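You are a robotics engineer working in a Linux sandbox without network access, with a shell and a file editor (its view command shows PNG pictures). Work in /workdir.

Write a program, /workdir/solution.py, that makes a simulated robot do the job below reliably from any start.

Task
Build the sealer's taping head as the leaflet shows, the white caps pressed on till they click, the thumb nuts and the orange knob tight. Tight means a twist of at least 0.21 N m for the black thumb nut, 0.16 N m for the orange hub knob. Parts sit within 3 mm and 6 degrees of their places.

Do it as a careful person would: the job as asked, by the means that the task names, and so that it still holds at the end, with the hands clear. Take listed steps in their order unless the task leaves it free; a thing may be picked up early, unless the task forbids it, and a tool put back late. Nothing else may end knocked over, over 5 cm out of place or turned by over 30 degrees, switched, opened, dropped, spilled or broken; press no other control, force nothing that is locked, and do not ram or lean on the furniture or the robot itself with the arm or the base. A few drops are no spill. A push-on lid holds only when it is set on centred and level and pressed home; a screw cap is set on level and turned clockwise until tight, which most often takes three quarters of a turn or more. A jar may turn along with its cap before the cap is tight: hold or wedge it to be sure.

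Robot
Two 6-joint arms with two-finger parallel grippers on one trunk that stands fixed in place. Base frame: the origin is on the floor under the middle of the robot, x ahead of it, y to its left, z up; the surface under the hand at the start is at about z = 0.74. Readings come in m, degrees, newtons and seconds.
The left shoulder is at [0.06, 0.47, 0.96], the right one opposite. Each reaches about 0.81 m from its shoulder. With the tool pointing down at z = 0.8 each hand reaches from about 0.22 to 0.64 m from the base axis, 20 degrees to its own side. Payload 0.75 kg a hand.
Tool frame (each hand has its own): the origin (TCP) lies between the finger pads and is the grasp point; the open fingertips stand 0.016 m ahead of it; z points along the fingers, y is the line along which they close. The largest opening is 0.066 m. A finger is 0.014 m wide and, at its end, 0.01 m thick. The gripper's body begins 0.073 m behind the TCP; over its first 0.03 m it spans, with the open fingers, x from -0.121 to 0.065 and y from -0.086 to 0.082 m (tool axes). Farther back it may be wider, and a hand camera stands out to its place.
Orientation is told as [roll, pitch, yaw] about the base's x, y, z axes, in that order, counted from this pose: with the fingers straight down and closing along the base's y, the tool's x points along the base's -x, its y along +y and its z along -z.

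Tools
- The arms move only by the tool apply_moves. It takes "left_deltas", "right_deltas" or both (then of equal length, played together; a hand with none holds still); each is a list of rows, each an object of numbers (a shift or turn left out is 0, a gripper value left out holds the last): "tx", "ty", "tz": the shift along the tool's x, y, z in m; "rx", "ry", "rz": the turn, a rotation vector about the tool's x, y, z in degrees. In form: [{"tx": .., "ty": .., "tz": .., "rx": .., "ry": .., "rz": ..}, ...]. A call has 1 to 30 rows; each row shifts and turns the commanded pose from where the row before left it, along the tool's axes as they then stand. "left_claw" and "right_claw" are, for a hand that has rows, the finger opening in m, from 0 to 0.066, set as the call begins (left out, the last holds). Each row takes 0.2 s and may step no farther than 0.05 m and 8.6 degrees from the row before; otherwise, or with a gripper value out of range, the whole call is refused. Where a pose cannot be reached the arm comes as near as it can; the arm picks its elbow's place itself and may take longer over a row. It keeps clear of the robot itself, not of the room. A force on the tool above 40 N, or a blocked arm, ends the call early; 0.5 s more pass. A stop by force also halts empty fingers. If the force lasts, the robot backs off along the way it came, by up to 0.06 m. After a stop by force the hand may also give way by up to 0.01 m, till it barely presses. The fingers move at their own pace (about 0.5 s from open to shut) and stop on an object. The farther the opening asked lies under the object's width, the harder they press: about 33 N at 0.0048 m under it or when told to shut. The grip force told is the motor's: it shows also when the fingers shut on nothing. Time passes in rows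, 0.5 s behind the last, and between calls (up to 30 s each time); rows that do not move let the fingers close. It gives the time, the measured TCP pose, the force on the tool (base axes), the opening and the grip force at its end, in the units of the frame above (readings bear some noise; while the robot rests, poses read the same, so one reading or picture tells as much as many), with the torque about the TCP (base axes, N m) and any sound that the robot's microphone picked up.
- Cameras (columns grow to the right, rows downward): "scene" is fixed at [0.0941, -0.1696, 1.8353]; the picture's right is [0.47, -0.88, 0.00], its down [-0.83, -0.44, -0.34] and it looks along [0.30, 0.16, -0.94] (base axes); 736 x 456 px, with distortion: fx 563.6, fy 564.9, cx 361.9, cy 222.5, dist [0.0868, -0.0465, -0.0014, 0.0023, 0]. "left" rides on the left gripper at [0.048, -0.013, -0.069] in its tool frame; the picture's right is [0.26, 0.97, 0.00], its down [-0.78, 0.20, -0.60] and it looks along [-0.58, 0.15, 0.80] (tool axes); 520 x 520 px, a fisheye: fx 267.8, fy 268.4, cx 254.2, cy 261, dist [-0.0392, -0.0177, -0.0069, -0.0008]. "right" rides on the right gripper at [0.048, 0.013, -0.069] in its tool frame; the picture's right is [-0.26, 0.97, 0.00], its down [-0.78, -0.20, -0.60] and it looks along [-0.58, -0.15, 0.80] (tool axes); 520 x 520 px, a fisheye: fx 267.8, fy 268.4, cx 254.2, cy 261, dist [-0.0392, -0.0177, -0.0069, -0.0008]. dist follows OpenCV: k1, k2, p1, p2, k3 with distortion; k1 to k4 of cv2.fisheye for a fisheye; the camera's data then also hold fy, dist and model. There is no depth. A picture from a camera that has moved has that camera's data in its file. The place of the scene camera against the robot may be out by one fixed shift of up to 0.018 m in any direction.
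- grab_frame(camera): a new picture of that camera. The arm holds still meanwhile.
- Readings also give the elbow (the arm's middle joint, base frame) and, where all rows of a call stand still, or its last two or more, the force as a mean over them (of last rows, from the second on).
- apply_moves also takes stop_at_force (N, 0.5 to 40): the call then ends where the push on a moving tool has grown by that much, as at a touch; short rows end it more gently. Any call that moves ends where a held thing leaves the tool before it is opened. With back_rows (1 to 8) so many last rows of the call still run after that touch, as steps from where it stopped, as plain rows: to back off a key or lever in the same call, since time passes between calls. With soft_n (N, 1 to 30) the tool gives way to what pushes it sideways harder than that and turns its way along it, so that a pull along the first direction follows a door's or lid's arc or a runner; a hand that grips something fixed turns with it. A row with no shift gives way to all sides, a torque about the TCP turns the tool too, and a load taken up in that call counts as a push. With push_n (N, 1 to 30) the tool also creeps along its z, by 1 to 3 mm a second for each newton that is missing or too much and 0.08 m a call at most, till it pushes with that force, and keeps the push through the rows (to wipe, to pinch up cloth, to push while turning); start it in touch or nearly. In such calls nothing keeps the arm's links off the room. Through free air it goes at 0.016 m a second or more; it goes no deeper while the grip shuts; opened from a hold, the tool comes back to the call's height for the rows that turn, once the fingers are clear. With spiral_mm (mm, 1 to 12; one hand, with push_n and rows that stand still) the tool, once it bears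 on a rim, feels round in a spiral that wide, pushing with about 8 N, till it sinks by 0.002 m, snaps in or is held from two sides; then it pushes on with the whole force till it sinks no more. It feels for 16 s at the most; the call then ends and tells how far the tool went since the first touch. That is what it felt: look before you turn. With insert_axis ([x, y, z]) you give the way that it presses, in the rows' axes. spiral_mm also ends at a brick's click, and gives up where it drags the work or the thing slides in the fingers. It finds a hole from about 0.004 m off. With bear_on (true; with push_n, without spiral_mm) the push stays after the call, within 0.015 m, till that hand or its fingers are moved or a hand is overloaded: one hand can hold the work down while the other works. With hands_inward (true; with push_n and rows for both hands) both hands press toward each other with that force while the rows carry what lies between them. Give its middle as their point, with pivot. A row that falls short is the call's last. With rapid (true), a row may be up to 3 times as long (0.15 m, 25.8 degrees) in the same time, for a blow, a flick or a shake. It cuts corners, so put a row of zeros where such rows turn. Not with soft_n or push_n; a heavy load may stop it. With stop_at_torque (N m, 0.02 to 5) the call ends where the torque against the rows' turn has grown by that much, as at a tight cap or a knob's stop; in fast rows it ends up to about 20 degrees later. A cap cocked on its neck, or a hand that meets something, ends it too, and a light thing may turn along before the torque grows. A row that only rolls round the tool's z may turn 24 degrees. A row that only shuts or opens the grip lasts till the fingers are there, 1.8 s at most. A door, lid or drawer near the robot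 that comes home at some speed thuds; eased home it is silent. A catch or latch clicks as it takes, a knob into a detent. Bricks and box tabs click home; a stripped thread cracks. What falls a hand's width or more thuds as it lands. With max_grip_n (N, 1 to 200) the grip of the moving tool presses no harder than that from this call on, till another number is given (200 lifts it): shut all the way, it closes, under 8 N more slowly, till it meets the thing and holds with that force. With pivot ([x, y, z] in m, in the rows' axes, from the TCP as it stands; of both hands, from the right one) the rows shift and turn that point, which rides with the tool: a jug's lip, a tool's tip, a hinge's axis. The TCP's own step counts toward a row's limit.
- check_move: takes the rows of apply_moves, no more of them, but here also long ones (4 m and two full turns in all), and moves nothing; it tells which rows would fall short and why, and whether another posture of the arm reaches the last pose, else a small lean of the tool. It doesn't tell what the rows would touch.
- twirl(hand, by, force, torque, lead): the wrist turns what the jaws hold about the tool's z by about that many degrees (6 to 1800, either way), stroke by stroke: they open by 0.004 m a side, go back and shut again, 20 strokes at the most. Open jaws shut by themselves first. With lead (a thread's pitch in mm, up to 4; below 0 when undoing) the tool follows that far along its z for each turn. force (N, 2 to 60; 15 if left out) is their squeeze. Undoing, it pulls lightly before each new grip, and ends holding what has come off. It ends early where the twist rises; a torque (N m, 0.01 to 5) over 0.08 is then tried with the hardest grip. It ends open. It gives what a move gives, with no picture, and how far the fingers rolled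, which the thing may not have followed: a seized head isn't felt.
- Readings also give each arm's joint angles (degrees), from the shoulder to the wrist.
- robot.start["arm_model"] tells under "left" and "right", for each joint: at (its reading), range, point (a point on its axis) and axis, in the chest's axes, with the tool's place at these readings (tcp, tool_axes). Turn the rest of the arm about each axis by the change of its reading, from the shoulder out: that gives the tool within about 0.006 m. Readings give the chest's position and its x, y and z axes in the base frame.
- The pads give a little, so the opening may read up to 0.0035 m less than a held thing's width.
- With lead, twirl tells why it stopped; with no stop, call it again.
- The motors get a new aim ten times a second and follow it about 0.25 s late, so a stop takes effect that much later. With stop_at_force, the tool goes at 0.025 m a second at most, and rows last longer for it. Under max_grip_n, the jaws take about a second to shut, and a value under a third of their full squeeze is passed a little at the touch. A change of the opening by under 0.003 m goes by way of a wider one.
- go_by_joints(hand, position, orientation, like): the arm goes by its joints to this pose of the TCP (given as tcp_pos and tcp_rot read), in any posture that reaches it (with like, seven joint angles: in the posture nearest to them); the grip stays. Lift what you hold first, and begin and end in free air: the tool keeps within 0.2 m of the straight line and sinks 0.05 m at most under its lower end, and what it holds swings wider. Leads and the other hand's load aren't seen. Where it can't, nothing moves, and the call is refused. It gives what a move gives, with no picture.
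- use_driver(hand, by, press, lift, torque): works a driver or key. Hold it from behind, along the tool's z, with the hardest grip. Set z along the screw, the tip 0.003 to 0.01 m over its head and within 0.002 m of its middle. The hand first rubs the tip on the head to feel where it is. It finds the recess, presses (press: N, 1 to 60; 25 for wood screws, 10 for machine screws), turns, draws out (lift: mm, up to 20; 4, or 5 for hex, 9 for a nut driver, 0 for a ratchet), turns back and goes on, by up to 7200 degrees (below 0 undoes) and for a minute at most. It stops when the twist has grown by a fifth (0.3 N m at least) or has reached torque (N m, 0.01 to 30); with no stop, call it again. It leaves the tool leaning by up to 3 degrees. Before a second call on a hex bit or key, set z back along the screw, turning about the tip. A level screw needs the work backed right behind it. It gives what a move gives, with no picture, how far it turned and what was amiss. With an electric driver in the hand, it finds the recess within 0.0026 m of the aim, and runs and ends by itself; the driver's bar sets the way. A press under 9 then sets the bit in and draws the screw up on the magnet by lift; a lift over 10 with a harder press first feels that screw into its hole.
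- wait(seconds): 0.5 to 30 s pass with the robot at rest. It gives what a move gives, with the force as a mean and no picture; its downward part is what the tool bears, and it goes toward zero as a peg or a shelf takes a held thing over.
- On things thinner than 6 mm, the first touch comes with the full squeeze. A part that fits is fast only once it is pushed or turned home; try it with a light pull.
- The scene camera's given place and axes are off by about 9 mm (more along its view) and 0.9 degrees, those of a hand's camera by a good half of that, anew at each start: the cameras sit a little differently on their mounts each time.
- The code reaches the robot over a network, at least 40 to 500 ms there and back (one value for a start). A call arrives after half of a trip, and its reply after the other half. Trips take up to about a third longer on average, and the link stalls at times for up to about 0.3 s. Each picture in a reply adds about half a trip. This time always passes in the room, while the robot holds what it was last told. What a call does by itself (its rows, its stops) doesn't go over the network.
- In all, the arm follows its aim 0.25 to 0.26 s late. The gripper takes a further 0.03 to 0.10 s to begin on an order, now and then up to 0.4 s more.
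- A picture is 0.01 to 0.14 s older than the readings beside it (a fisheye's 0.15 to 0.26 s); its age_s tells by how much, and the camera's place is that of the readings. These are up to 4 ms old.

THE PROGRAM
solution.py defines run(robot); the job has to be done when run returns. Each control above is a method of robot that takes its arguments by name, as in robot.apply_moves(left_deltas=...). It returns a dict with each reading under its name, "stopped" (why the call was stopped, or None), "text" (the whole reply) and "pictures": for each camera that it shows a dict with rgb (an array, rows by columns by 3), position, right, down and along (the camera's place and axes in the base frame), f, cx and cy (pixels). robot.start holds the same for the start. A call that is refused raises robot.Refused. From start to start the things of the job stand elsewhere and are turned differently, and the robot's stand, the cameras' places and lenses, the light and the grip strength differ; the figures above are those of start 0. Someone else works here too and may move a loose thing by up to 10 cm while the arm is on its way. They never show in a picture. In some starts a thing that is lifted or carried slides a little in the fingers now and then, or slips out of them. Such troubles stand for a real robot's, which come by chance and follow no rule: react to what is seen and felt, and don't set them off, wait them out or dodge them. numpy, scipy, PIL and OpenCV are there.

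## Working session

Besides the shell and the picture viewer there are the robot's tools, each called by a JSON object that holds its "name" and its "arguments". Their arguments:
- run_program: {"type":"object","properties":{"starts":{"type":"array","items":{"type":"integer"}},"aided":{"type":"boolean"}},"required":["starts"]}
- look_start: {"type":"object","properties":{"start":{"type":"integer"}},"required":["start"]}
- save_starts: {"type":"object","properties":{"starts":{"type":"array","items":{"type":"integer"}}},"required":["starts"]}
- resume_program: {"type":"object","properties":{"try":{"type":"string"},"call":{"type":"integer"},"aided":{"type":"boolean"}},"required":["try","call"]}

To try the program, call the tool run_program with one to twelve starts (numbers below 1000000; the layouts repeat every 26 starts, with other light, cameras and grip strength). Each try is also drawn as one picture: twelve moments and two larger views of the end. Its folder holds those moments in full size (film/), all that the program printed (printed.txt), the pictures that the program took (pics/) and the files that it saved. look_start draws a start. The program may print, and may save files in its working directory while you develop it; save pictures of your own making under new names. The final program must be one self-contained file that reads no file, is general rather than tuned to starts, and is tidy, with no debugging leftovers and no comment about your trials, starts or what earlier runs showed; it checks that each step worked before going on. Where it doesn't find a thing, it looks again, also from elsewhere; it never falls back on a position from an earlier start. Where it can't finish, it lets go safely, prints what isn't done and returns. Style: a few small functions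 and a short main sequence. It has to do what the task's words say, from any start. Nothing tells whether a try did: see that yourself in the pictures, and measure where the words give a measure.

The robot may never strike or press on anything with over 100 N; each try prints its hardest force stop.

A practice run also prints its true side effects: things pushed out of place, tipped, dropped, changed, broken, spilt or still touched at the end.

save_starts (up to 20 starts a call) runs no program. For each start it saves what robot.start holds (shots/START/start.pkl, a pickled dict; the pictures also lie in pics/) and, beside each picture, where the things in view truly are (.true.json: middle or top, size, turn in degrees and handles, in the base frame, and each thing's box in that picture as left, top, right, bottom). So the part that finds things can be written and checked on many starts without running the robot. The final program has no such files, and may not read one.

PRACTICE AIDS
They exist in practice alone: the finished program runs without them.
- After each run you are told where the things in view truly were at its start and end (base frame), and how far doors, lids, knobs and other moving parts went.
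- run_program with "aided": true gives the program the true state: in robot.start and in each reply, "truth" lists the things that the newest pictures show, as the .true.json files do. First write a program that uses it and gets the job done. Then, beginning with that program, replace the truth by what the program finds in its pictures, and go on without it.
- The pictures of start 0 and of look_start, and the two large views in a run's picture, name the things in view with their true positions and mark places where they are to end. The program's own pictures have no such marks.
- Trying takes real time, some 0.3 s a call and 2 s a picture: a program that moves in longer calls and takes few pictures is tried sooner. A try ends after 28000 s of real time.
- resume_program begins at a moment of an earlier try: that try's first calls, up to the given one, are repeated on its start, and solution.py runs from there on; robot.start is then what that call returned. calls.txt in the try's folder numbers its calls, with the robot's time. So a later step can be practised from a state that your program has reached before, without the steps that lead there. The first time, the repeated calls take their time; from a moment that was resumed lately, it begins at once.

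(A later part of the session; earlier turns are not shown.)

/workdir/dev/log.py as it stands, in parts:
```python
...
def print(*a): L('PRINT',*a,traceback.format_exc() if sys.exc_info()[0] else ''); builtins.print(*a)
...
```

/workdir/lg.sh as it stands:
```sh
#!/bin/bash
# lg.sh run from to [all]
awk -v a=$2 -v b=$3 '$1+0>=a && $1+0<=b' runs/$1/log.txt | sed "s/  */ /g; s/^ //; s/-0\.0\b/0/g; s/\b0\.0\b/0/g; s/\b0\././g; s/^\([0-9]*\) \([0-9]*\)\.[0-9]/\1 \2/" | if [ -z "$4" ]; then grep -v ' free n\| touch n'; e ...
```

```bash
cd /workdir && cat src/j_skills.py && cat src/k_main.py
```

```text
# ---------------------------------------------------------------- picking and placing

def approach(bench, move):
    """Looks at the thing from close by and brings the fingers to it, unless it lies too far from where the move expects it."""
    arm, thing, views = move.arm, move.thing, []
    arm.fix, thing.T = np.eye(4), move.source
    lowest = put(thing.T @ move.grasp, finger_points(move.opening))[:, 2].min()
    clear = put(thing.T, thing.shape.rims[:, :3])[:, 2].max() - lowest
    for height in (70, 12 if move.opening else 30):
        above = within_reach(arm.side, raised(thing.T @ move.grasp, clear + height))
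        arm.slide(above, 18, still=4) if views else bench.go(arm, above, move.opening)
        views.append(arm.look())
        lean = .3 if thing.level else 3
        fit_things([thing], views, bench.scene, (3, 3, 1.5, lean, lean, 3), 10)
        if support([thing], views[-1:], bench.scene)[0] < .2:
            thing.T = move.source
            bench.phantoms.append(thing)
            raise Mishap(f'the {thing.kind} is not where it was')
    if length(thing.centre - put(move.source, thing.shape.centre)) > 6:
        return False
    tool = thing.T @ move.grasp
    arm.settle(within_reach(arm.side, raised(tool, clear + 12)), 2)
    if not arm.descend(tool):
        raise Mishap(f'something is in the way of the fingers at the {thing.kind}')
    arm.settle(tool, 1.5, tries=2)
    return True


def pick(move):
    """Shuts the fingers on the thing, which the pads line up with themselves."""
    arm, thing = move.arm, move.thing
    arm.grasp(thing.kind)
    miss = inv(thing.T @ move.grasp) @ arm.tool
    arm.held, arm.source = thing, thing.T
    arm.grip = inv(move.grasp @ pose(miss[:3, 3] * (1, 0, 1), spin(spin_of(miss[:3, :3]) * (0, 1, 0))))


def headroom(thing, roof):
    """How near the thing comes to the roof when it is lifted straight up."""
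    sweep = put(thing.T, thing.shape.skin[::5]) + line((0, 0, 0), (0, 0, 32), 5)[:, None]
    return roof.shape.distance(put(inv(roof.T), sweep)).min()


def draw_out(bench, arm):
    """Slides the held thing along the table, out from under any fitted part that it would lift."""
    thing, terrain = arm.held, bench.terrain(arm.held)
    on_table = put(thing.T, thing.shape.skin)[:, 2].min() < TABLE + 5
    if on_table and any(seat.done and headroom(thing, seat.part) < 2 for seat in bench.seats):
        tools = np.array([pose((*far * yaw[:2, 0], 6)) @ arm.tool for far in (6, 12, 18, 24) for yaw in YAWS])
        depths = terrain.depths(tools, arm.outline(arm.gap), terrain.for_fingers[1:2])[0]
        arm.slide(raised(tools[depths.clip(0).argmin()], -4), 4, free=False)


def drag(bench, move):
    """Draws the thing along the table under the fingertips, and looks where it has got to."""
    arm, way = move.arm, move.target @ inv(move.source)
    arm.push(8)
    arm.slide(way @ raised(arm.tool, -2.5), 4, free=False)
    arm.rise(40)
    move.thing.T = move.target
    bench.relocate(move.thing)


def put_down(bench, arm, target):
    """Sets the held thing on the table."""
    thing = arm.held
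    bench.go(arm, raised(target, 25) @ inv(arm.grip))
    arm.check_grip(arm.look())
    if arm.descend(raised(target, 6) @ inv(arm.grip)):
        arm.slide(raised(arm.tool, target[2, 3] - (arm.tool @ arm.grip)[2, 3] - 1), 3, free=False)
    arm.let_go()
    thing.T, thing.level, thing.support = resting(thing.kind, thing.centre[:2], levelled(thing.T)), True, 1
    arm.rise(40)


def set_aside(bench, arm):
    """Puts the held thing down, as it is held, at a free place or else where it came from."""
    thing, grasp, terrain = arm.held, inv(arm.grip), bench.terrain(arm.held)
    thing.T = arm.tool @ arm.grip
    spots = bench.spots(thing)
    targets = [resting(thing.kind, spot, rot) for rot in YAWS @ levelled(thing.T) for spot in spots(rot)]
    costs = [grasp_costs([arm], terrain, Thing(thing.kind, T), (T @ grasp)[None], 30, [arm.gap + 8])[0].min() for T in targets]
    put_down(bench, arm, [*targets, arm.source][np.argmin([*costs, 6])])


def on_seat(seat, arm):
    """The held thing's foot in the seat's frame."""
    return (inv(seat.T) @ arm.tool @ arm.grip)[:3, 3]


def line_up(arm, tool, tolerance, tries=5):
    """Corrects the hand's pose till the held thing's holes are in place."""
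    holes = [(solid.x, solid.y, 0) for solid in arm.held.shape.solids if solid.colour == 'hole']
    arm.settle(tool, tolerance, put(arm.grip, holes), tries)


def aim_at(bench, arm, seat, offset):
    """Brings the held thing over its post, by sight, and gives the tool's pose for that if the way was free.

    The offset is the thing's pose on the seat when it is let go."""
    def at(height):
        return raised(seat.T @ offset, height - offset[2, 3]) @ inv(arm.grip)

    top = max(seat.entry, bench.terrain(arm.held).height_under(put(seat.T @ offset, arm.held.shape.skin)) + offset[2, 3])
    arm.fix, views = np.eye(4), []
    bench.go(arm, at(top + 26))
    for _ in range(4):
        before = on_seat(seat, arm)
        views.append(bench.look_at_work(arm))
        if seat in bench.stages[1]:
            bench.measure_swings(views)
        if len(views) > 1 and length(on_seat(seat, arm) - before) < 1.3:
            break
        arm.slide(at(top + 12), 5, still=4)
    if top > seat.entry + 6:
        line_up(arm, at(top + 5), 1.5)
    return at(seat.entry + 4) if arm.descend(at(seat.entry + 4)) else None


def sinks(arm, seat):
    """Bears lightly on the post below the held thing; tells whether its hole has taken the post."""
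    arm.slide(raised(arm.tool, seat.entry - 6 - on_seat(seat, arm)[2]), 3, free=False)
    return on_seat(seat, arm)[2] < seat.entry - 3


def work_onto_axle(arm, seat, above):
    """Gets a roller past the shoulder of a swing arm's axle, whose thin tip is in its hole already.

    Drawn to and fro by its tip, the axle is left at a known place across the swing arm."""
    along, across = seat.T[:3, :2].T
    for shift, play in zip((1, -1, 0, 1.6, -1.6, .6, -.6, 1.2, -1.2, 0), (2.8, 2.8, 2.3, 2.3, 3.2) * 2):
        arm.rise(5)
        for stroke in (5, -4):
            arm.slide(pose(stroke * across + shift * along) @ raised(above, -1), free=False)
        line_up(arm, pose(((arm.tool - above)[:3, 3] @ across + play) * across + shift * along) @ above, .6, 4)
        if sinks(arm, seat):
            break


def slip_on(arm, seat, above, width):
    """Lowers the held thing's hole onto the post below it, ever farther round its aim; then feels round by this width."""
    for k in range(5 if width else 12 if seat.kind == 'cap' else 1):
        if k:
            arm.rise(6)
        line_up(arm, pose(.6 * np.sqrt(k) * turn('z', 137.5 * k)[:, 0]) @ above, .8, 3 if k else 5)
        if sinks(arm, seat):
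            break
    else:
        if width:
            arm.feel_for_post(width)
        elif seat.kind != 'cap':
            work_onto_axle(arm, seat, above)
    x, y, z = on_seat(seat, arm)
    return z < seat.entry - 2 and np.hypot(x, y) < 6


def start_thread(arm, seat, above, width):
    """Sets the held screw on the post below it and turns it till the thread holds it."""
    line_up(arm, above, .8)
    arm.push(7)
    if width:
        arm.feel_for_post(width)
    start, axis = raised(arm.tool, -2.5), pose((arm.tool @ arm.grip)[:3, 3])
    if length(on_seat(seat, arm)[:2]) > 4:
        return False
    arm.follow([axis @ pose(rot=turn('z', yaw)) @ inv(axis) @ start for yaw in np.linspace(0, -45, 7)], free=False)
    return arm.is_held_down()


def lower(arm, seat, drop):
    """Slides the held thing straight down its post, feeling round once if it sticks; tells whether the post still guides it."""
    start, felt = arm.tool, False
    while (before := on_seat(seat, arm)[2]) > drop + 1.5:
        arm.slide(raised(start, (arm.tool - start)[2, 3] + max(-16, drop - 1 - before)), 5, free=False, still=1)
        if on_seat(seat, arm)[2] > before - 2:
            if felt or before < drop + 5:
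                break
            arm.feel_for_post(3)
            start, felt = arm.tool, True
    return length(on_seat(seat, arm)[:2]) < 6


def put_on(bench, arm, seat, offset):
    """Puts the held thing on its post and lets go of it. A post on a single swing arm would give way to feeling round."""
    gives_way = seat in bench.stages[1] and len(seat.hosts) == 1
    for width in (0, 3, 3, 4) if seat.kind in SCREWS else (0, 0, 0) if gives_way else (3, 4, 6):
        above = aim_at(bench, arm, seat, offset)
        if above is not None and (start_thread(arm, seat, above, width) if seat.kind in SCREWS
                                  else slip_on(arm, seat, above, width) and lower(arm, seat, offset[2, 3])):
            return arm.let_go()
        arm.rise(25)
    raise Mishap(f'the {seat.kind} did not go onto its post')


def examine(bench, seat, thing, arm=None):
    """Looks whether the thing is on its seat and down; enters in the scene what it finds, and notes if the seat is done."""
    seat.part.T = seat.T @ pose(rot=turn('z', seat.yaw_of(thing.T) * (seat.kind not in ('cover', 'link'))))
    others = [other for other in bench.scene if other not in (thing, seat.part)]
    bench.scene, views, viewpoints = others + [seat.part], [], bench.tour(seat.T[:3, 3], arm)
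    highest = seat.entry + 3.5 if seat.kind in FASTENERS else 3.3
    expected = 4.5 if seat.done else highest
    for count in (1, 2):
        views += [bench.look_at_work(arm) for arm in islice(viewpoints, count)]
        if seat not in bench.stages[2]:
            bench.measure_swings(views)
        found, rims = Thing(seat.kind, seat.part.T), seat.part.shape.rims[:, :3]
        found.support = search_fit([found], views, others, (.7, .7, 3, 1.5, 1.5, 2), found.T,
                                   [raised(np.eye(4), height) for height in np.arange(4, seat.entry + 14, 4)])
        lifted = (put(found.T, rims) - put(seat.part.T, rims))[:, 2].max()
        if seat.kind == 'cap' and (length((found.T - seat.part.T)[:2, 3]) > 2 or lifted < -1.5):
            found.support = 0  # From above, a roller's white bush looks like a cap.
        if found.support > .28 and lifted < expected - .7:
            break
    seat.done = found.support > .22 and lifted < expected and (seat.done or seat.kind not in FASTENERS)
    if found.support <= .22:
        bench.relocate(seat.part)
    elif lifted >= highest:
        bench.scene = others + [found]


# ---------------------------------------------------------------- making parts fast

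# How a screw is turned: the hold, the opening between strokes, the twist (N m) that makes it tight and the grip (N) for that.
TURNING = {
    'nut': (Hold(27.2, [(-PAD_X, 0, 14, ahead, cost) for ahead, cost in ((8, 0), (11, .3), (14, .9))], ALL_ROUND, 45, True),
            37, .21, 200),
    'knob': (Hold(35.2, [(-PAD_X, 0, 17, ahead, ahead / 20) for ahead in (4, 8, 12)], ALL_ROUND, 50, True), 49, .16, 26)}
# How a swing arm is pinched to turn it: at its bare axle, or at the cap on that.
ACROSS = (0, 15, -15, 30, -30, 180, 195, 165, 210, 150)
PINCHING = {'axle': Hold(9.8, [(AXLE_AT, 0, 45, 4, 0)], ACROSS, 40, False),
            'cap': Hold(17.8, [(AXLE_AT, 0, 64.5, ahead, 0) for ahead in (12, 14)], ACROSS, 30, False)}


def reach_for(bench, arm, tool, gap):
    """Brings the empty hand down to a pose at the work, corrected by a look from above."""
    arm.fix = np.eye(4)
    bench.go(arm, raised(tool, 40), max(gap, 45))
    bench.look_at_work(arm)
    arm.slide(raised(tool, 24), gap=gap)
    arm.settle(raised(tool, 24), 2)
    if not arm.descend(tool):
        raise Mishap('something is in the way of the fingers')
    arm.settle(tool, 1)


def press_home(bench, seat):
    """Presses on a cap with the shut fingertips till it clicks; one that bears three full presses is home already."""
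    arm, tool = best_pose(bench.arms, bench.terrain(seat.part), seat.part, touching(put(seat.T, (0, 0, 21)), 25), 0)
    clicks = arm.clicks
    reach_for(bench, arm, tool, 0)
    arm.push(34)
    seat.presses += arm.upthrust > 30
    seat.done = arm.clicks > clicks or seat.presses > 2
    return arm


def turn_once(arm, seat, start, angle, force=None, **options):
    """One stroke clockwise and back, idle unless a force for the grip is given. Gives the twist at its end, if it got there."""
    opening, axis = TURNING[seat.kind][1], put(inv(start), [put(seat.T, (0, 0, 12))])
    tools = seat.T @ poses((0, 0, 0), about(2, np.linspace(0, -angle, round(angle / 15) + 1))) @ inv(seat.T) @ start
    if force:
        arm.grasp(seat.kind, force)
    try:
        twist = arm.twist if arm.follow(tools[1:], free=False, still=0, **options) else np.nan
    finally:
        arm.set_gap(opening)
    reached = np.argmax((tools[:, :3, :3] * arm.tool[:3, :3]).sum((1, 2)))
    arm.follow(tools[reached::-1])
    arm.settle(start, 1.2, axis)
    return twist


def tighten(bench, seat):
    """Turns a screw in long strokes till it resists, then in short ones till it has borne the twist asked for several times.

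    The twist has eased a little by the time it is read, so that many strokes that come near it count as well. It also
    swells and sinks as the pads pass a nut's ribs, every 30 degrees, so that after a low one the strokes end elsewhere."""
    hold, opening, needed, force = TURNING[seat.kind]
    arm, start, long = best_stroke(bench.arms, bench.terrain(seat.part), seat.part, hold, opening)
    short, cut, resists, proof, most = min(long, 60 - long % 30), 0, False, 0, 0
    reach_for(bench, arm, start, opening)
    idle = cache(lambda angle: np.nan_to_num(turn_once(arm, seat, start, angle)))
    for _ in range(24 + 16 * 360 // (long - 10)):
        if resists:
            twist = -idle(short - cut) + turn_once(arm, seat, start, short - cut, force)
            proof, most = proof + (1 if twist > needed + .03 else .25 * (twist > .13)), max(most, twist)
        else:
            twist = -idle(short) + turn_once(arm, seat, start, long - cut, 26, stop_at_torque=.3)
        resists = not twist < (.1 if resists else .15)
        if twist < .13:
            cut, proof = (cut + 10) % 30, max(proof - .1, 0)
        if proof >= 3:
            print(f'The {seat.kind} is screwed down: it bore {most:.2f} N m.')
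            seat.done = True
            return arm
    raise Mishap(f'the {seat.kind} does not get tight')


def centre_swings(bench):
    """Turns the swing arms to the middle of their travel by pinching their axles or caps; tells whether they are there."""
    hold = PINCHING['cap' if bench.stages[1][-1].done else 'axle']
    for tolerance in np.linspace(1.6, 2.5, 7):
        with suppress(Mishap):
            bench.measure_swings([bench.look_at_work(arm) for arm in islice(bench.tour(put(bench.plate.T, (-60, 0, 0))), 2)])
            seat = max(bench.stages[0], key=lambda seat: abs(seat.yaw_of(seat.part.T)))
            astray = np.radians(abs(seat.yaw_of(seat.part.T))) * AXLE_AT
            if astray < tolerance:
                return True
            gap = hold.width + 2 * astray + 14
            arm, tool = best_pose(bench.arms, bench.terrain(), Thing(seat.kind, seat.T), seat.T @ grasps_of(hold)[0], gap)
            reach_for(bench, arm, tool, gap)
            arm.set_gap(0, max_grip_n=200)
            arm.set_gap(hold.width + 12)
            for moved in [seat, *bench.stages[1]] if hold is PINCHING['axle'] else bench.stages[0] + bench.stages[1]:
                moved.part.T = moved.T
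    return False


# ---------------------------------------------------------------- the job

def is_shut_in(bench, thing, newcomer):
    """Whether the newcomer would touch or overhang the thing, or keep the fingers from it."""
    gap = headroom(thing, newcomer)
    return gap < 6 or gap < 90 and bench.planner(thing, newcomers=[newcomer]).effort > bench.planner(thing).effort + 1.5


def is_doubtful(bench, thing):
    """Whether the pictures bear the thing out only weakly and it has not been looked for a second time."""
    return thing.support < .33 and all(length(other.centre - thing.centre) > 10 for other in bench.phantoms)


def plan(bench, thing, seat, without=()):
    return bench.planner(thing, without).onto(seat.T, seat.entry, bench.spots(thing, without))


def blockers(bench, thing, seat, others):
    """As few of the others as have to go so that the thing can get to the seat; none if that does not help."""
    def nearness(other):
        return min(other.shape.distance(put(inv(other.T), place)) for place in (thing.centre, seat.part.centre))

    others = sorted(others, key=nearness)[:6]
    if np.isinf(plan(bench, thing, seat, others).cost):
        return []
    for spared in others[::-1]:
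        rest = [other for other in others if other is not spared]
        if rest and np.isfinite(plan(bench, thing, seat, rest).cost):
            others = rest
    return others


def next_move(bench, seat, cleared):
    """The next move toward filling the seat: one that clears the way, or else one of a part that belongs there."""
    move = min((plan(bench, thing, seat) for thing in bench.loose(seat.kind)),
               key=lambda move: move.cost + length(move.thing.centre - seat.T[:3, 3]) / 400)
    thing = move.thing
    others = [other for other in bench.scene if other.loose and other is not thing and cleared.count(other) < 2]
    in_the_way = [other for other in others if move.final and is_shut_in(bench, other, seat.part)]
    if np.isinf(move.cost) and not is_doubtful(bench, thing):
        in_the_way += blockers(bench, thing, seat, others)
        if not in_the_way and np.isinf(bench.planner(thing).effort):
            in_the_way = [thing, *sorted(others, key=lambda other: length(other.centre - thing.centre))[:2]]
    for other in in_the_way:
        planner, spots = bench.planner(other), bench.spots(other, keep_clear=(thing.centre, seat.part.centre))
        away = planner.drag() if np.isinf(planner.effort) else planner.away(spots)
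        if np.isfinite(away.cost):
            cleared.append(other)
            return away
    return move


def carry_out(bench, move, seat):
    """Drags the thing, or picks it up and puts it on the table or on the seat."""
    if np.isinf(move.cost):
        if is_doubtful(bench, move.thing) or np.isinf(bench.planner(move.thing).effort):
            bench.phantoms.append(move.thing)
        raise Mishap(f'the hands cannot get the {seat.kind} to its place')
    if not approach(bench, move):
        return
    if not move.opening:
        return drag(bench, move)
    pick(move)
    draw_out(bench, move.arm)
    if not move.final:
        return put_down(bench, move.arm, move.target)
    clicks = move.arm.clicks
    put_on(bench, move.arm, seat, inv(seat.T) @ move.target)
    seat.done = seat.kind == 'cap' and move.arm.clicks > clicks
    examine(bench, seat, move.thing, move.arm)


def recover(bench, seat, thing):
    """After a mishap with a thing: empties the hand and finds out where the thing is."""
    arm = next((arm for arm in bench.arms if arm.held), None)
    x, y, z = on_seat(seat, arm) if arm else (inv(seat.T) @ thing.T)[:3, 3]
    at_seat = thing.kind == seat.kind and np.hypot(x, y) < 8
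    if arm and arm.grips(thing.kind) and not (at_seat and z < seat.entry + 2):
        set_aside(bench, arm)
        return
    if arm:
        arm.let_go()
    if at_seat:
        examine(bench, seat, thing)
    else:
        bench.relocate(thing)


def fit_part(bench, seat, in_doubt=None):
    """Brings a part to its seat and makes it fast there. Till a step has worked, its thing's place is in doubt."""
    cleared, trouble = [], 'it took too many moves'
    for arm in bench.arms:
        arm.bad_poses = []
    for _ in range(18):
        try:
            if in_doubt:
                recover(bench, seat, in_doubt)
            elif seat.part in bench.scene:
                in_doubt = seat.part
                examine(bench, seat, seat.part, (press_home if seat.kind == 'cap' else tighten)(bench, seat))
            else:
                move = next_move(bench, seat, cleared)
                in_doubt = move.thing
                carry_out(bench, move, seat)
            in_doubt = None
            if seat.done:
                return
        except Mishap as mishap:
            trouble = mishap
            print(f'Trouble with the {seat.kind}: {trouble}.')
            for arm in bench.arms:
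                arm.bad_poses.append(arm.tool)
    raise Unfinished(f'the {seat.kind} could not be fitted: {trouble}')


def refit_caps(bench):
    """Looks for the caps and presses them on anew if one was heard to pop off; tells whether that was so."""
    caps = [seat for seat in bench.seats if seat.kind == 'cap' and seat.done and any(arm.popped for arm in bench.arms)]
    for arm in bench.arms:
        arm.popped = False
    for seat in caps:
        seat.done, seat.presses = False, 0
    for seat in caps:
        fit_part(bench, seat, seat.part)
    return bool(caps)


def stand_back(bench):
    """Puts down what is held, at last right where it is, and takes both hands away from the work."""
    for last_try, arm in product((False, False, True), bench.arms):
        with suppress(Mishap):
            if arm.held and arm.grips(arm.held.kind) and not last_try:
                set_aside(bench, arm)
            elif arm.held:
                with suppress(Mishap):
                    skin = put(arm.tool @ arm.grip, arm.held.shape.skin)
                    arm.descend(raised(arm.tool, bench.terrain(arm.held).height_under(skin) * arm.grips(arm.held.kind)))
                arm.let_go()
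            bench.park(arm)


def run(robot):
    bench = Bench(robot)
    try:
        bench.survey()
        for stage in bench.stages:
            for seat in stage:
                fit_part(bench, seat)
                refit_caps(bench)
            straight = centre_swings(bench)
            if refit_caps(bench):
                straight = centre_swings(bench)
        print('The taping head is built' + ('.' if straight else ', but its swing arms are not in the middle of their travel.'))
    except Exception as trouble:
        missing = [seat.kind for seat in bench.seats if not seat.done] if bench.stages else ['all parts']
        print(f'Not finished: {trouble}. Not fitted: {", ".join(missing)}.')
    finally:
        stand_back(bench)
```

```bash
cd /workdir && W=170 ./lg.sh 031_start316 900 945 all 2>&1 | head -80
```

```text
900 2157 call left_claw=0 max_grip_n=26 gap 26.4 grip 25.6 F[5.7 -9.4 -2.2] T[.07 .07 .02] 
901 2165 l touch n12 to [391.4 62.9 841.8] miss [-1.0 -1.8 .6][0 -.1 .6] F[9.7 -12.9 0] T[.15 .05 .02]
903 2173 l free n13 to [392.8 63.0 841.8] miss [-.2 .6 0][0 .1 .4] F[12.3 -14.1 -2.3] T[.15 .22 -.02]
903 2173 stroke n175 26 -> .02
904 2174 call left_claw=0 max_grip_n=26 gap 26.4 grip 25.3 F[4.6 -8.6 -3.9] T[.12 -.02 .02] 
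905 2182 l touch n13 to [391.5 63.2 841.8] miss [-.7 -1.8 -.7][.1 .1 .3] F[8.8 -11.8 .3] T[.05 .06 .03]
908 2191 l free n14 to [392.8 63.0 841.8] miss [1.2 0 .1][-.1 .2 -.2] F[11.1 -12.6 -2.9] T[.23 .13 -.10]
908 2191 stroke n195 26 -> .03
909 2193 call left_claw=0 max_grip_n=26 gap 26.7 grip 25.4 F[4.7 -7.8 -2.1] T[-.07 -.15 .00] 
910 2200 l touch n12 to [391.4 63.0 841.8] miss [-2.3 -1.5 -.5][.1 .3 .1] F[8.2 -13.6 -.3] T[.41 .23 .03]
912 2208 l free n13 to [392.8 63.0 841.8] miss [.4 .3 .3][-.1 0 -.1] F[10.4 -12.5 -2.8] T[.21 .11 -.04]
912 2208 stroke n185 26 -> .03
913 2210 call left_claw=0 max_grip_n=26 gap 26.9 grip 25.2 F[7.6 -12.0 -.6] T[.18 .07 -.07] 
914 2217 l touch n12 to [391.4 62.9 841.8] miss [-1.5 -1.7 -.3][0 .1 .3] F[10.1 -13.5 -.6] T[.41 .21 .03]
916 2225 l free n13 to [392.8 63.0 841.8] miss [-.2 -.5 -.5][-.1 -.1 0] F[8.5 -10.6 -2.7] T[.19 .07 -.07]
916 2225 stroke n175 26 -> .03
917 2227 call left_claw=0 max_grip_n=26 gap 26.8 grip 26.2 F[-1.9 .3 -5.0] T[-.16 -.14 .07] 
918 2233 l touch n13 to [391.5 63.2 841.8] miss [-.8 -1.5 -.9][.2 .1 .2] F[9.4 -15.4 0] T[.37 .17 .01]
921 2242 l free n14 to [392.8 63.0 841.8] miss [.1 0 1.3][.1 -.1 .3] F[1.9 -1.3 -3.9] T[-.21 -.13 .01]
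921 2242 stroke n195 26 -> .01
922 2244 call left_claw=0 max_grip_n=26 gap 26.6 grip 25.5 F[5.6 -7.8 -3.0] T[.15 .16 .01] 
923 2251 l touch n12 to [391.4 63.0 841.8] miss [-1.5 -1.7 .4][.2 .1 .2] F[7.3 -12.1 .7] T[.50 .27 .02]
925 2259 l free n13 to [392.8 63.0 841.8] miss [1.5 -1.3 -.9][.1 .1 -.2] F[12.2 -14.3 -2.3] T[.22 .13 -.09]
926 2261 l free n1 to [392.8 63.0 840.9] miss [.8 .6 .5][.1 0 -.1] F[11.8 -13.9 -2.0] T[.25 .14 -.06]
926 2261 stroke n185 26 -> .02
927 2262 call left_claw=0 max_grip_n=26 gap 26.7 grip 25.2 F[12.2 -15.5 .2] T[.42 .11 -.04] 
928 2270 call stop_at_torque=.3 gap 22.0 grip 17.5 F[3.3 -2.0 .1] T[.08 .05 .10] stopped in row 26 (left hand): the force on the tool passed its limit at 40 N
928 2270 . ['stops so far: 1, the hardest at 40 N']
929 2272 call hand=left position=[.4 .1 .9] orientation=[ 5.5 5.2 -171.2] like=[ 50.3 38.8 . 73.7 -1.9 62.1 -120.4] gap 0 grip 17.6 F[3.1 -2.9 .7] T[.25 .13 .06] stopped 
929 2272 . ['stops so far: 1, the hardest at 40 N']
929 2272 l touch n12 to [391.4 62.9 841.8] miss [19.3 .9 1.9][-2.0 -2.8 2.0] F[3.1 -2.9 .7] T[.25 .13 .06]
931 2280 l free n13 to [392.8 63.0 841.8] miss [4.9 1.9 -1.4][-.1 -.6 0] F[11.4 -13.8 -2.8] T[.26 .16 -.10]
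932 2282 l free n1 to [392.8 63.0 840.4] miss [3.8 2.9 -.8][.1 -.5 .5] F[13.5 -14.6 -2.7] T[.16 .15 -.03]
933 2283 l free n1 to [392.8 63.0 839.8] miss [1.8 2.4 -2.7][.1 0 .4] F[-7.2 7.6 2.1] T[.21 .11 .00]
934 2285 l free n1 to [392.8 63.0 841.8] miss [2.3 -.4 2.4][-.2 -.1 .1] F[-.2 -.5 -5.7] T[-.16 -.24 .03]
934 2285 stroke n175 26 -> nan
935 2287 l touch n2 to [392.7 62.7 841.8] miss [2.8 .2 -1.6][.2 -.3 .3] F[-10.3 12.0 0] T[-.20 -.09 .07]
937 2291 l free n3 to [392.8 63.0 841.8] miss [1.6 -.6 .1][-.2 -.4 .2] F[11.8 -14.1 -1.6] T[.20 .12 -.09]
938 2292 l free n1 to [392.8 63.0 841.9] miss [.5 .4 .3][-.2 0 .3] F[8.1 -8.6 -3.5] T[-.21 -.14 .04]
938 2292 stroke n25 None -> .07
939 2293 call left_claw=0 max_grip_n=200 gap 26.8 grip 33.5 F[5.9 -9.2 -4.6] T[.03 .07 .09] 
940 2295 l touch n2 to [392.7 62.7 841.8] miss [3.1 -3.1 .5][-.5 -.6 2.4] F[-9.1 8.3 .6] T[-.24 -.31 .67]
942 2299 l free n3 to [392.8 63.0 841.8] miss [1.4 -.9 -1.5][0 0 -.2] F[11.4 -13.9 -2.0] T[.26 .13 -.11]
943 2301 l free n1 to [392.8 63.0 840.3] miss [.7 -.5 -.8][-.1 -.1 .1] F[12.3 -14.0 -2.2] T[.23 .10 -.10]
943 2301 stroke n25 200 -> .67
944 2302 call left_claw=0 max_grip_n=200 gap 26.8 grip 33.6 F[12.3 -13.1 -.7] T[.49 .11 -.03] 
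945 2304 l touch n2 to [392.7 62.7 841.8] miss [2.6 -3.1 -2.3][-.3 -.1 2.6] F[-9.1 8.3 -.5] T[-.44 -.27 .73]
```

{"name": "run_program", "arguments": {"starts": [288,343,398,454]}}

```text
start 288: the program ran to its end; ended at 3069 s after 1130 calls; force stops 1, the hardest at 40 N; side effects: none; picture: runs/032_start288/film.png
truly, at the start (base frame, m): black swing arm middle [0.326, 0.337, 0.773], turned 19.0 degrees; red rubber roller middle [0.533, 0.158, 0.765], turned 82.0 degrees; blue swing arm middle [0.285, 0.137, 0.773], turned -44.0 degrees; black rubber roller middle [0.304, -0.415, 0.765], turned 113.0 degrees; link bar middle [0.48, 0.418, 0.76], turned -10.0 degrees; white guide roller middle [0.628, -0.187, 0.767], turned 98.0 degrees; knurled brass roller middle [0.282, -0.003, 0.767], turned -144.0 degrees; white guide roller middle [0.39, -0.264, 0.777], turned -33.0 degrees; spacer tube middle [0.293, -0.148, 0.78], turned -166.0 degrees; spacer tube middle [0.633, -0.313, 0.77], turned -149.0 degrees; spacer tube middle [0.335, -0.308, 0.78], turned 168.0 degrees; yellow cover plate middle [0.488, 0.556, 0.773], turned 17.0 degrees; tape hub middle [0.481, -0.038, 0.773], turned 41.0 degrees; small tape roll middle [0.535, 0.292, 0.764], turned -33.0 degrees; axle cap middle [0.287, 0.054, 0.747], turned 156.0 degrees; axle cap middle [0.403, -0.215, 0.757], turned 153.0 degrees
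truly, at the end (base frame, m): black swing arm middle [0.343, 0.186, 0.789], turned -148.0 degrees; red rubber roller middle [0.294, 0.155, 0.787], turned -154.0 degrees; blue swing arm middle [0.33, 0.022, 0.789], turned 148.0 degrees; black rubber roller middle [0.292, 0.045, 0.786], turned -7.0 degrees; link bar middle [0.364, 0.117, 0.775], turned -106.0 degrees; spacer tube middle [0.418, 0.233, 0.786], turned -31.0 degrees; spacer tube middle [0.341, 0.111, 0.786], turned -116.0 degrees; spacer tube middle [0.417, -0.035, 0.786], turned 92.0 degrees; yellow cover plate middle [0.379, 0.101, 0.833], turned -90.0 degrees; tape hub middle [0.514, 0.07, 0.789], turned 72.0 degrees; small tape roll middle [0.515, 0.07, 0.784], turned -32.0 degrees; axle cap middle [0.293, 0.155, 0.821], turned -52.0 degrees; axle cap middle [0.292, 0.045, 0.82], turned 76.0 degrees; black thumb nut middle [0.418, -0.034, 0.828], turned -146.0 degrees; black thumb nut middle [0.418, 0.234, 0.828], turned -151.0 degrees; black thumb nut middle [0.341, 0.112, 0.828], turned -162.0 degrees
The nut is screwed down: it bore 0.51 N m.
The nut is screwed down: it bore 0.45 N m.
The nut is screwed down: it bore 0.49 N m.
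The knob is screwed down: it bore 0.79 N m.
The taping head is built.

start 343: the program ran to its end; ended at 2861 s after 1202 calls; force stops 0; side effects: none; picture: runs/032_start343/film.png
truly, at the start (base frame, m): black swing arm middle [0.438, 0.219, 0.773], turned 175.0 degrees; red rubber roller middle [0.465, -0.472, 0.775], turned -47.0 degrees; blue swing arm middle [0.312, 0.21, 0.773], turned -76.0 degrees; black rubber roller middle [0.377, -0.558, 0.765], turned 174.0 degrees; link bar middle [0.499, 0.294, 0.76], turned 16.0 degrees; white guide roller middle [0.324, -0.169, 0.767], turned -156.0 degrees; knurled brass roller middle [0.698, -0.347, 0.767], turned 68.0 degrees; white guide roller middle [0.625, -0.431, 0.777], turned -26.0 degrees; spacer tube middle [0.398, -0.458, 0.78], turned -7.0 degrees; spacer tube middle [0.318, -0.417, 0.78], turned 49.0 degrees; spacer tube middle [0.515, -0.567, 0.77], turned -69.0 degrees; yellow cover plate middle [0.494, 0.42, 0.773], turned 12.0 degrees; tape hub middle [0.54, -0.188, 0.773], turned -121.0 degrees; small tape roll middle [0.595, 0.076, 0.764], turned -58.0 degrees; axle cap middle [0.313, 0.013, 0.747], turned 102.0 degrees; axle cap middle [0.367, -0.247, 0.747], turned 131.0 degrees
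truly, at the end (base frame, m): black swing arm middle [0.393, 0.036, 0.789], turned -149.0 degrees; red rubber roller middle [0.343, 0.006, 0.787], turned -162.0 degrees; blue swing arm middle [0.38, -0.128, 0.789], turned 148.0 degrees; black rubber roller middle [0.343, -0.105, 0.786], turned -36.0 degrees; link bar middle [0.414, -0.033, 0.775], turned 73.0 degrees; white guide roller middle [0.467, 0.008, 0.783], turned 175.0 degrees; spacer tube middle [0.469, -0.184, 0.786], turned 173.0 degrees; spacer tube middle [0.468, 0.085, 0.786], turned -176.0 degrees; spacer tube middle [0.391, -0.037, 0.786], turned 125.0 degrees; yellow cover plate middle [0.429, -0.049, 0.833], turned -90.0 degrees; tape hub middle [0.565, -0.08, 0.789], turned -179.0 degrees; small tape roll middle [0.563, -0.079, 0.784], turned -88.0 degrees; axle cap middle [0.342, -0.105, 0.82], turned 37.0 degrees; black thumb nut middle [0.391, -0.038, 0.828], turned -110.0 degrees; black thumb nut middle [0.468, 0.084, 0.828], turned 28.0 degrees; black thumb nut middle [0.468, -0.184, 0.828], turned 62.0 degrees
Trouble with the red roller: something is in the way of the fingers at the red roller.
The nut is screwed down: it bore 0.50 N m.
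Trouble with the nut: the nut is not where it was.
The nut is screwed down: it bore 0.43 N m.
The nut is screwed down: it bore 0.63 N m.
The knob is screwed down: it bore 0.52 N m.
The taping head is built.

start 398: the program ran to its end; ended at 2991 s after 1161 calls; force stops 1, the hardest at 40 N; side effects: none; picture: runs/032_start398/film.png
truly, at the start (base frame, m): black swing arm middle [0.352, 0.15, 0.773], turned 57.0 degrees; red rubber roller middle [0.727, -0.528, 0.765], turned -128.0 degrees; blue swing arm middle [0.483, 0.186, 0.773], turned -30.0 degrees; black rubber roller middle [0.328, -0.376, 0.775], turned 177.0 degrees; link bar middle [0.547, 0.296, 0.76], turned -19.0 degrees; white guide roller middle [0.681, -0.363, 0.767], turned 45.0 degrees; knurled brass roller middle [0.316, -0.183, 0.767], turned 112.0 degrees; white guide roller middle [0.49, -0.367, 0.777], turned 53.0 degrees; spacer tube middle [0.737, -0.332, 0.77], turned -7.0 degrees; spacer tube middle [0.698, -0.23, 0.77], turned 35.0 degrees; spacer tube middle [0.676, -0.315, 0.747], turned -97.0 degrees; yellow cover plate middle [0.583, 0.421, 0.773], turned 162.0 degrees; tape hub middle [0.6, -0.147, 0.773], turned -133.0 degrees; small tape roll middle [0.592, 0.057, 0.764], turned 6.0 degrees; axle cap middle [0.341, -0.54, 0.747], turned -161.0 degrees; axle cap middle [0.58, -0.58, 0.747], turned 71.0 degrees
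truly, at the end (base frame, m): black swing arm middle [0.393, 0.036, 0.789], turned -148.0 degrees; red rubber roller middle [0.344, 0.004, 0.787], turned -140.0 degrees; blue swing arm middle [0.38, -0.128, 0.789], turned 148.0 degrees; black rubber roller middle [0.343, -0.105, 0.786], turned -37.0 degrees; link bar middle [0.413, -0.033, 0.775], turned -106.0 degrees; knurled brass roller middle [0.456, -0.05, 0.783], turned -23.0 degrees; spacer tube middle [0.468, -0.184, 0.786], turned 54.0 degrees; spacer tube middle [0.468, 0.084, 0.786], turned 81.0 degrees; spacer tube middle [0.391, -0.038, 0.786], turned 124.0 degrees; yellow cover plate middle [0.429, -0.05, 0.833], turned -90.0 degrees; small tape roll middle [0.567, -0.08, 0.784], turned 24.0 degrees; axle cap middle [0.344, 0.005, 0.821], turned 95.0 degrees; axle cap middle [0.342, -0.105, 0.82], turned 84.0 degrees; black thumb nut middle [0.468, -0.184, 0.828], turned 132.0 degrees; black thumb nut middle [0.468, 0.084, 0.828], turned -95.0 degrees; orange hub knob middle [0.565, -0.08, 0.832], turned -151.0 degrees
Trouble with the brass roller: the brass roller is not where it was.
The nut is screwed down: it bore 0.52 N m.
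The nut is screwed down: it bore 0.55 N m.
The nut is screwed down: it bore 0.29 N m.
The knob is screwed down: it bore 0.61 N m.
The taping head is built.

start 454: the program ran to its end; ended at 2914 s after 1222 calls; force stops 0; side effects: none; picture: runs/032_start454/film.png
truly, at the start (base frame, m): black swing arm middle [0.359, 0.295, 0.773], turned 98.0 degrees; red rubber roller middle [0.66, -0.509, 0.765], turned 176.0 degrees; blue swing arm middle [0.482, 0.169, 0.773], turned -16.0 degrees; black rubber roller middle [0.326, -0.54, 0.765], turned -152.0 degrees; link bar middle [0.51, 0.263, 0.76], turned -10.0 degrees; white guide roller middle [0.316, -0.166, 0.767], turned 124.0 degrees; knurled brass roller middle [0.682, -0.4, 0.767], turned 74.0 degrees; white guide roller middle [0.571, -0.235, 0.767], turned -1.0 degrees; spacer tube middle [0.283, -0.349, 0.77], turned -158.0 degrees; spacer tube middle [0.539, -0.046, 0.77], turned -35.0 degrees; spacer tube middle [0.673, -0.125, 0.77], turned 38.0 degrees; yellow cover plate middle [0.59, 0.437, 0.77], turned 134.0 degrees; tape hub middle [0.565, -0.145, 0.773], turned 48.0 degrees; small tape roll middle [0.588, 0.044, 0.764], turned -101.0 degrees; axle cap middle [0.486, -0.342, 0.757], turned 24.0 degrees; axle cap middle [0.376, -0.35, 0.757], turned -81.0 degrees
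truly, at the end (base frame, m): black swing arm middle [0.392, 0.037, 0.789], turned -148.0 degrees; red rubber roller middle [0.343, 0.006, 0.787], turned 162.0 degrees; blue swing arm middle [0.379, -0.128, 0.789], turned 149.0 degrees; black rubber roller middle [0.342, -0.105, 0.786], turned -2.0 degrees; link bar middle [0.413, -0.032, 0.775], turned -106.0 degrees; spacer tube middle [0.468, -0.184, 0.786], turned -142.0 degrees; spacer tube middle [0.391, -0.037, 0.786], turned 20.0 degrees; yellow cover plate middle [0.429, -0.051, 0.833], turned -90.0 degrees; tape hub middle [0.565, -0.079, 0.789], turned 29.0 degrees; small tape roll middle [0.565, -0.078, 0.784], turned -53.0 degrees; axle cap middle [0.342, -0.106, 0.82], turned 127.0 degrees; axle cap middle [0.343, 0.006, 0.821], turned 131.0 degrees; black thumb nut middle [0.391, -0.038, 0.828], turned 160.0 degrees; black thumb nut middle [0.468, -0.184, 0.828], turned 126.0 degrees; black thumb nut middle [0.468, 0.084, 0.828], turned -1.0 degrees; orange hub knob middle [0.565, -0.08, 0.832], turned 150.0 degrees
The nut is screwed down: it bore 0.28 N m.
Trouble with the nut: something is in the way of the fingers at the nut.
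The nut is screwed down: it bore 0.31 N m.
The nut is screwed down: it bore 0.52 N m.
The knob is screwed down: it bore 0.46 N m.
The taping head is built.
```

View /workdir/runs/032_start288/film.png

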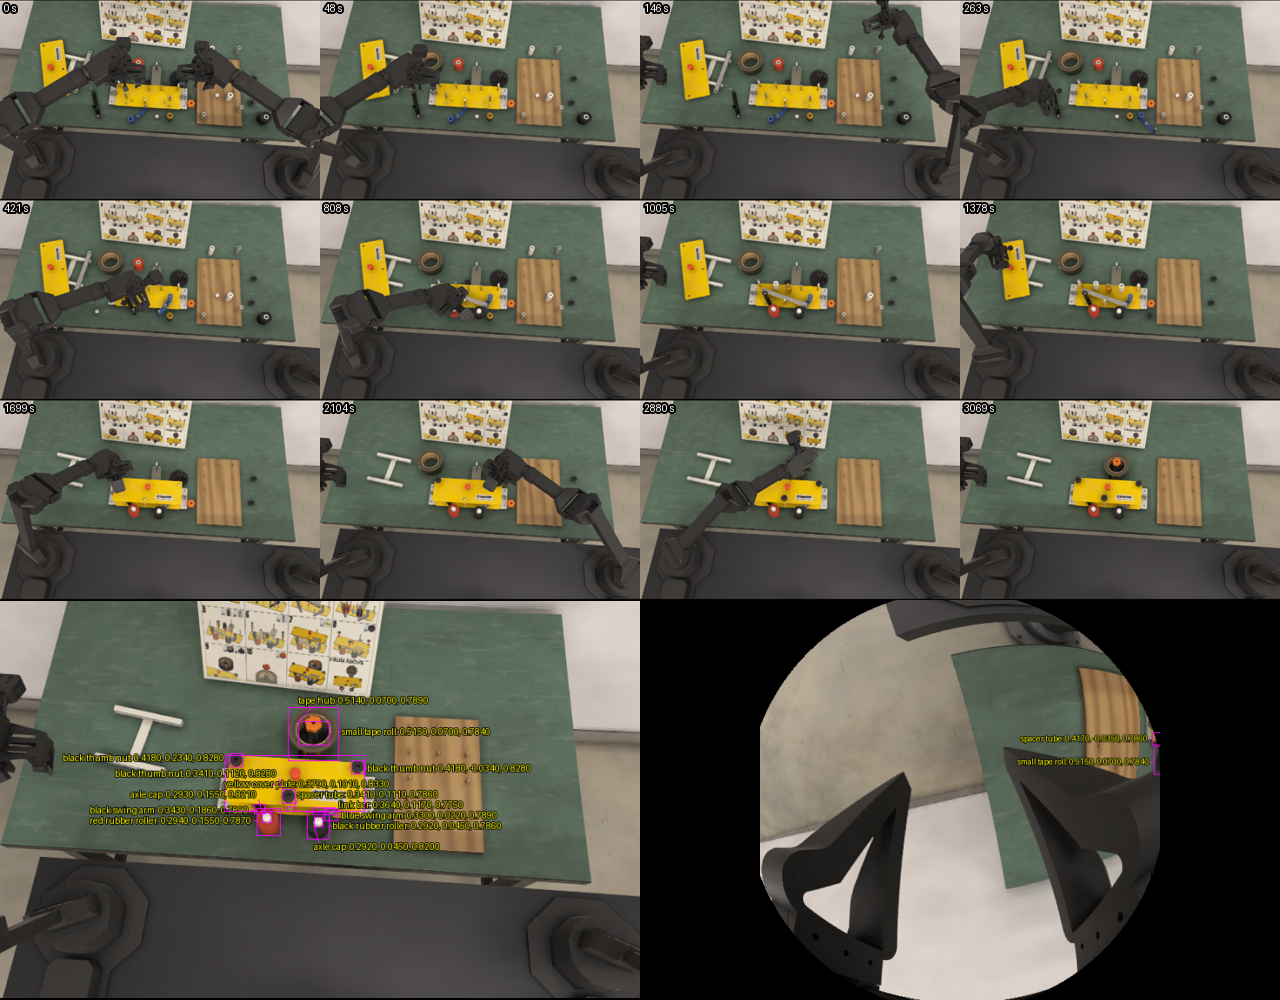

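View /workdir/runs/032_start343/film.png

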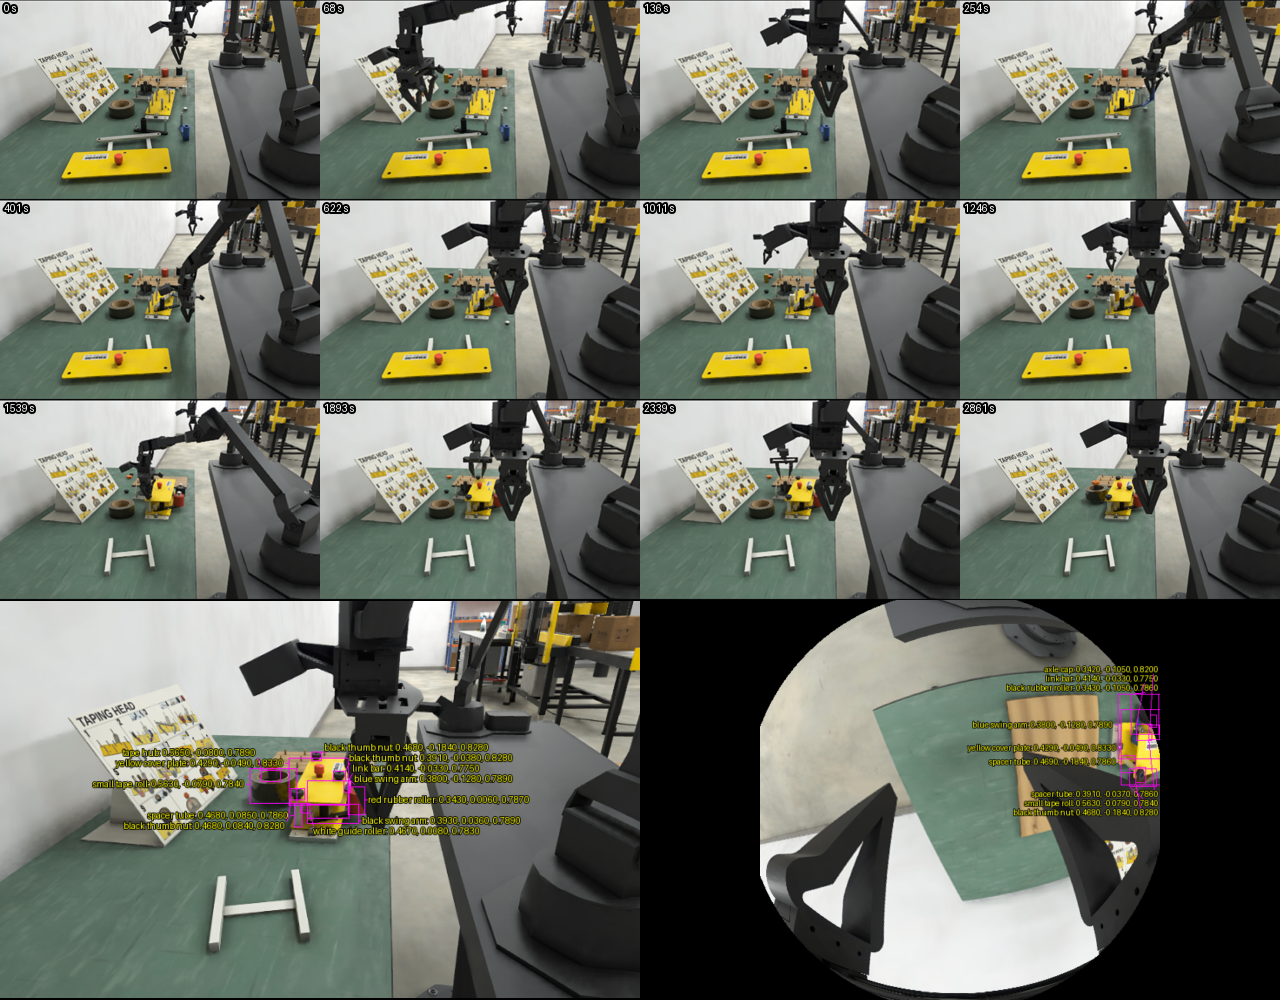

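```bash
cd /workdir && ls runs/032_start288 runs/032_start288/film && ls runs/032_start288/pics | tail -5 && tail -5 runs/032_start288/calls.txt
```

```text
runs/032_start288:
calls.txt
film
film.png
pics
printed.txt
solution.py

runs/032_start288/film:
00_0s.png
01_48s.png
02_146s.png
03_263s.png
04_421s.png
05_808s.png
06_1005s.png
07_1378s.png
08_1699s.png
09_2104s.png
10_2880s.png
11_3069s.png
980_left.png
987_left.json
987_left.png
989_left.json
989_left.png
1126 3057.4 s apply_moves
1127 3057.9 s grab_frame
1128 3061.9 s apply_moves
1129 3062.4 s grab_frame
1130 3069.2 s apply_moves
```

```bash
cd /workdir && cat > tmp/ends.py <<'E'
import sys,glob,cv2,numpy as np,os
rows=[]
for r in sys.argv[1:]:
    fs=sorted(glob.glob(f'runs/{r}/pics/*.png'),key=lambda f:int(os.path.basename(f).split('_')[0]))
    fs=[f for f in fs if 'scene' not in f][-3:]
    print(r,[os.path.basename(f) for f in fs])
    ims=[cv2.resize(cv2.imread(f),(440,440)) for f in fs]
    cv2.putText(ims[0],r,(5,20),0,.6,(0,255,255),2)
    rows.append(np.hstack(ims))
cv2.imwrite('tmp/ends.png',np.vstack(rows))
E
python3 tmp/ends.py 032_start288 032_start343 032_start398 032_start454
```

```text
032_start288 ['1198_left.png', '1200_left.png', '1202_left.png']
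032_start343 ['1265_right.png', '1267_right.png', '1269_right.png']
032_start398 ['1226_right.png', '1228_right.png', '1230_right.png']
032_start454 ['1279_left.png', '1288_right.png', '1290_right.png']
```

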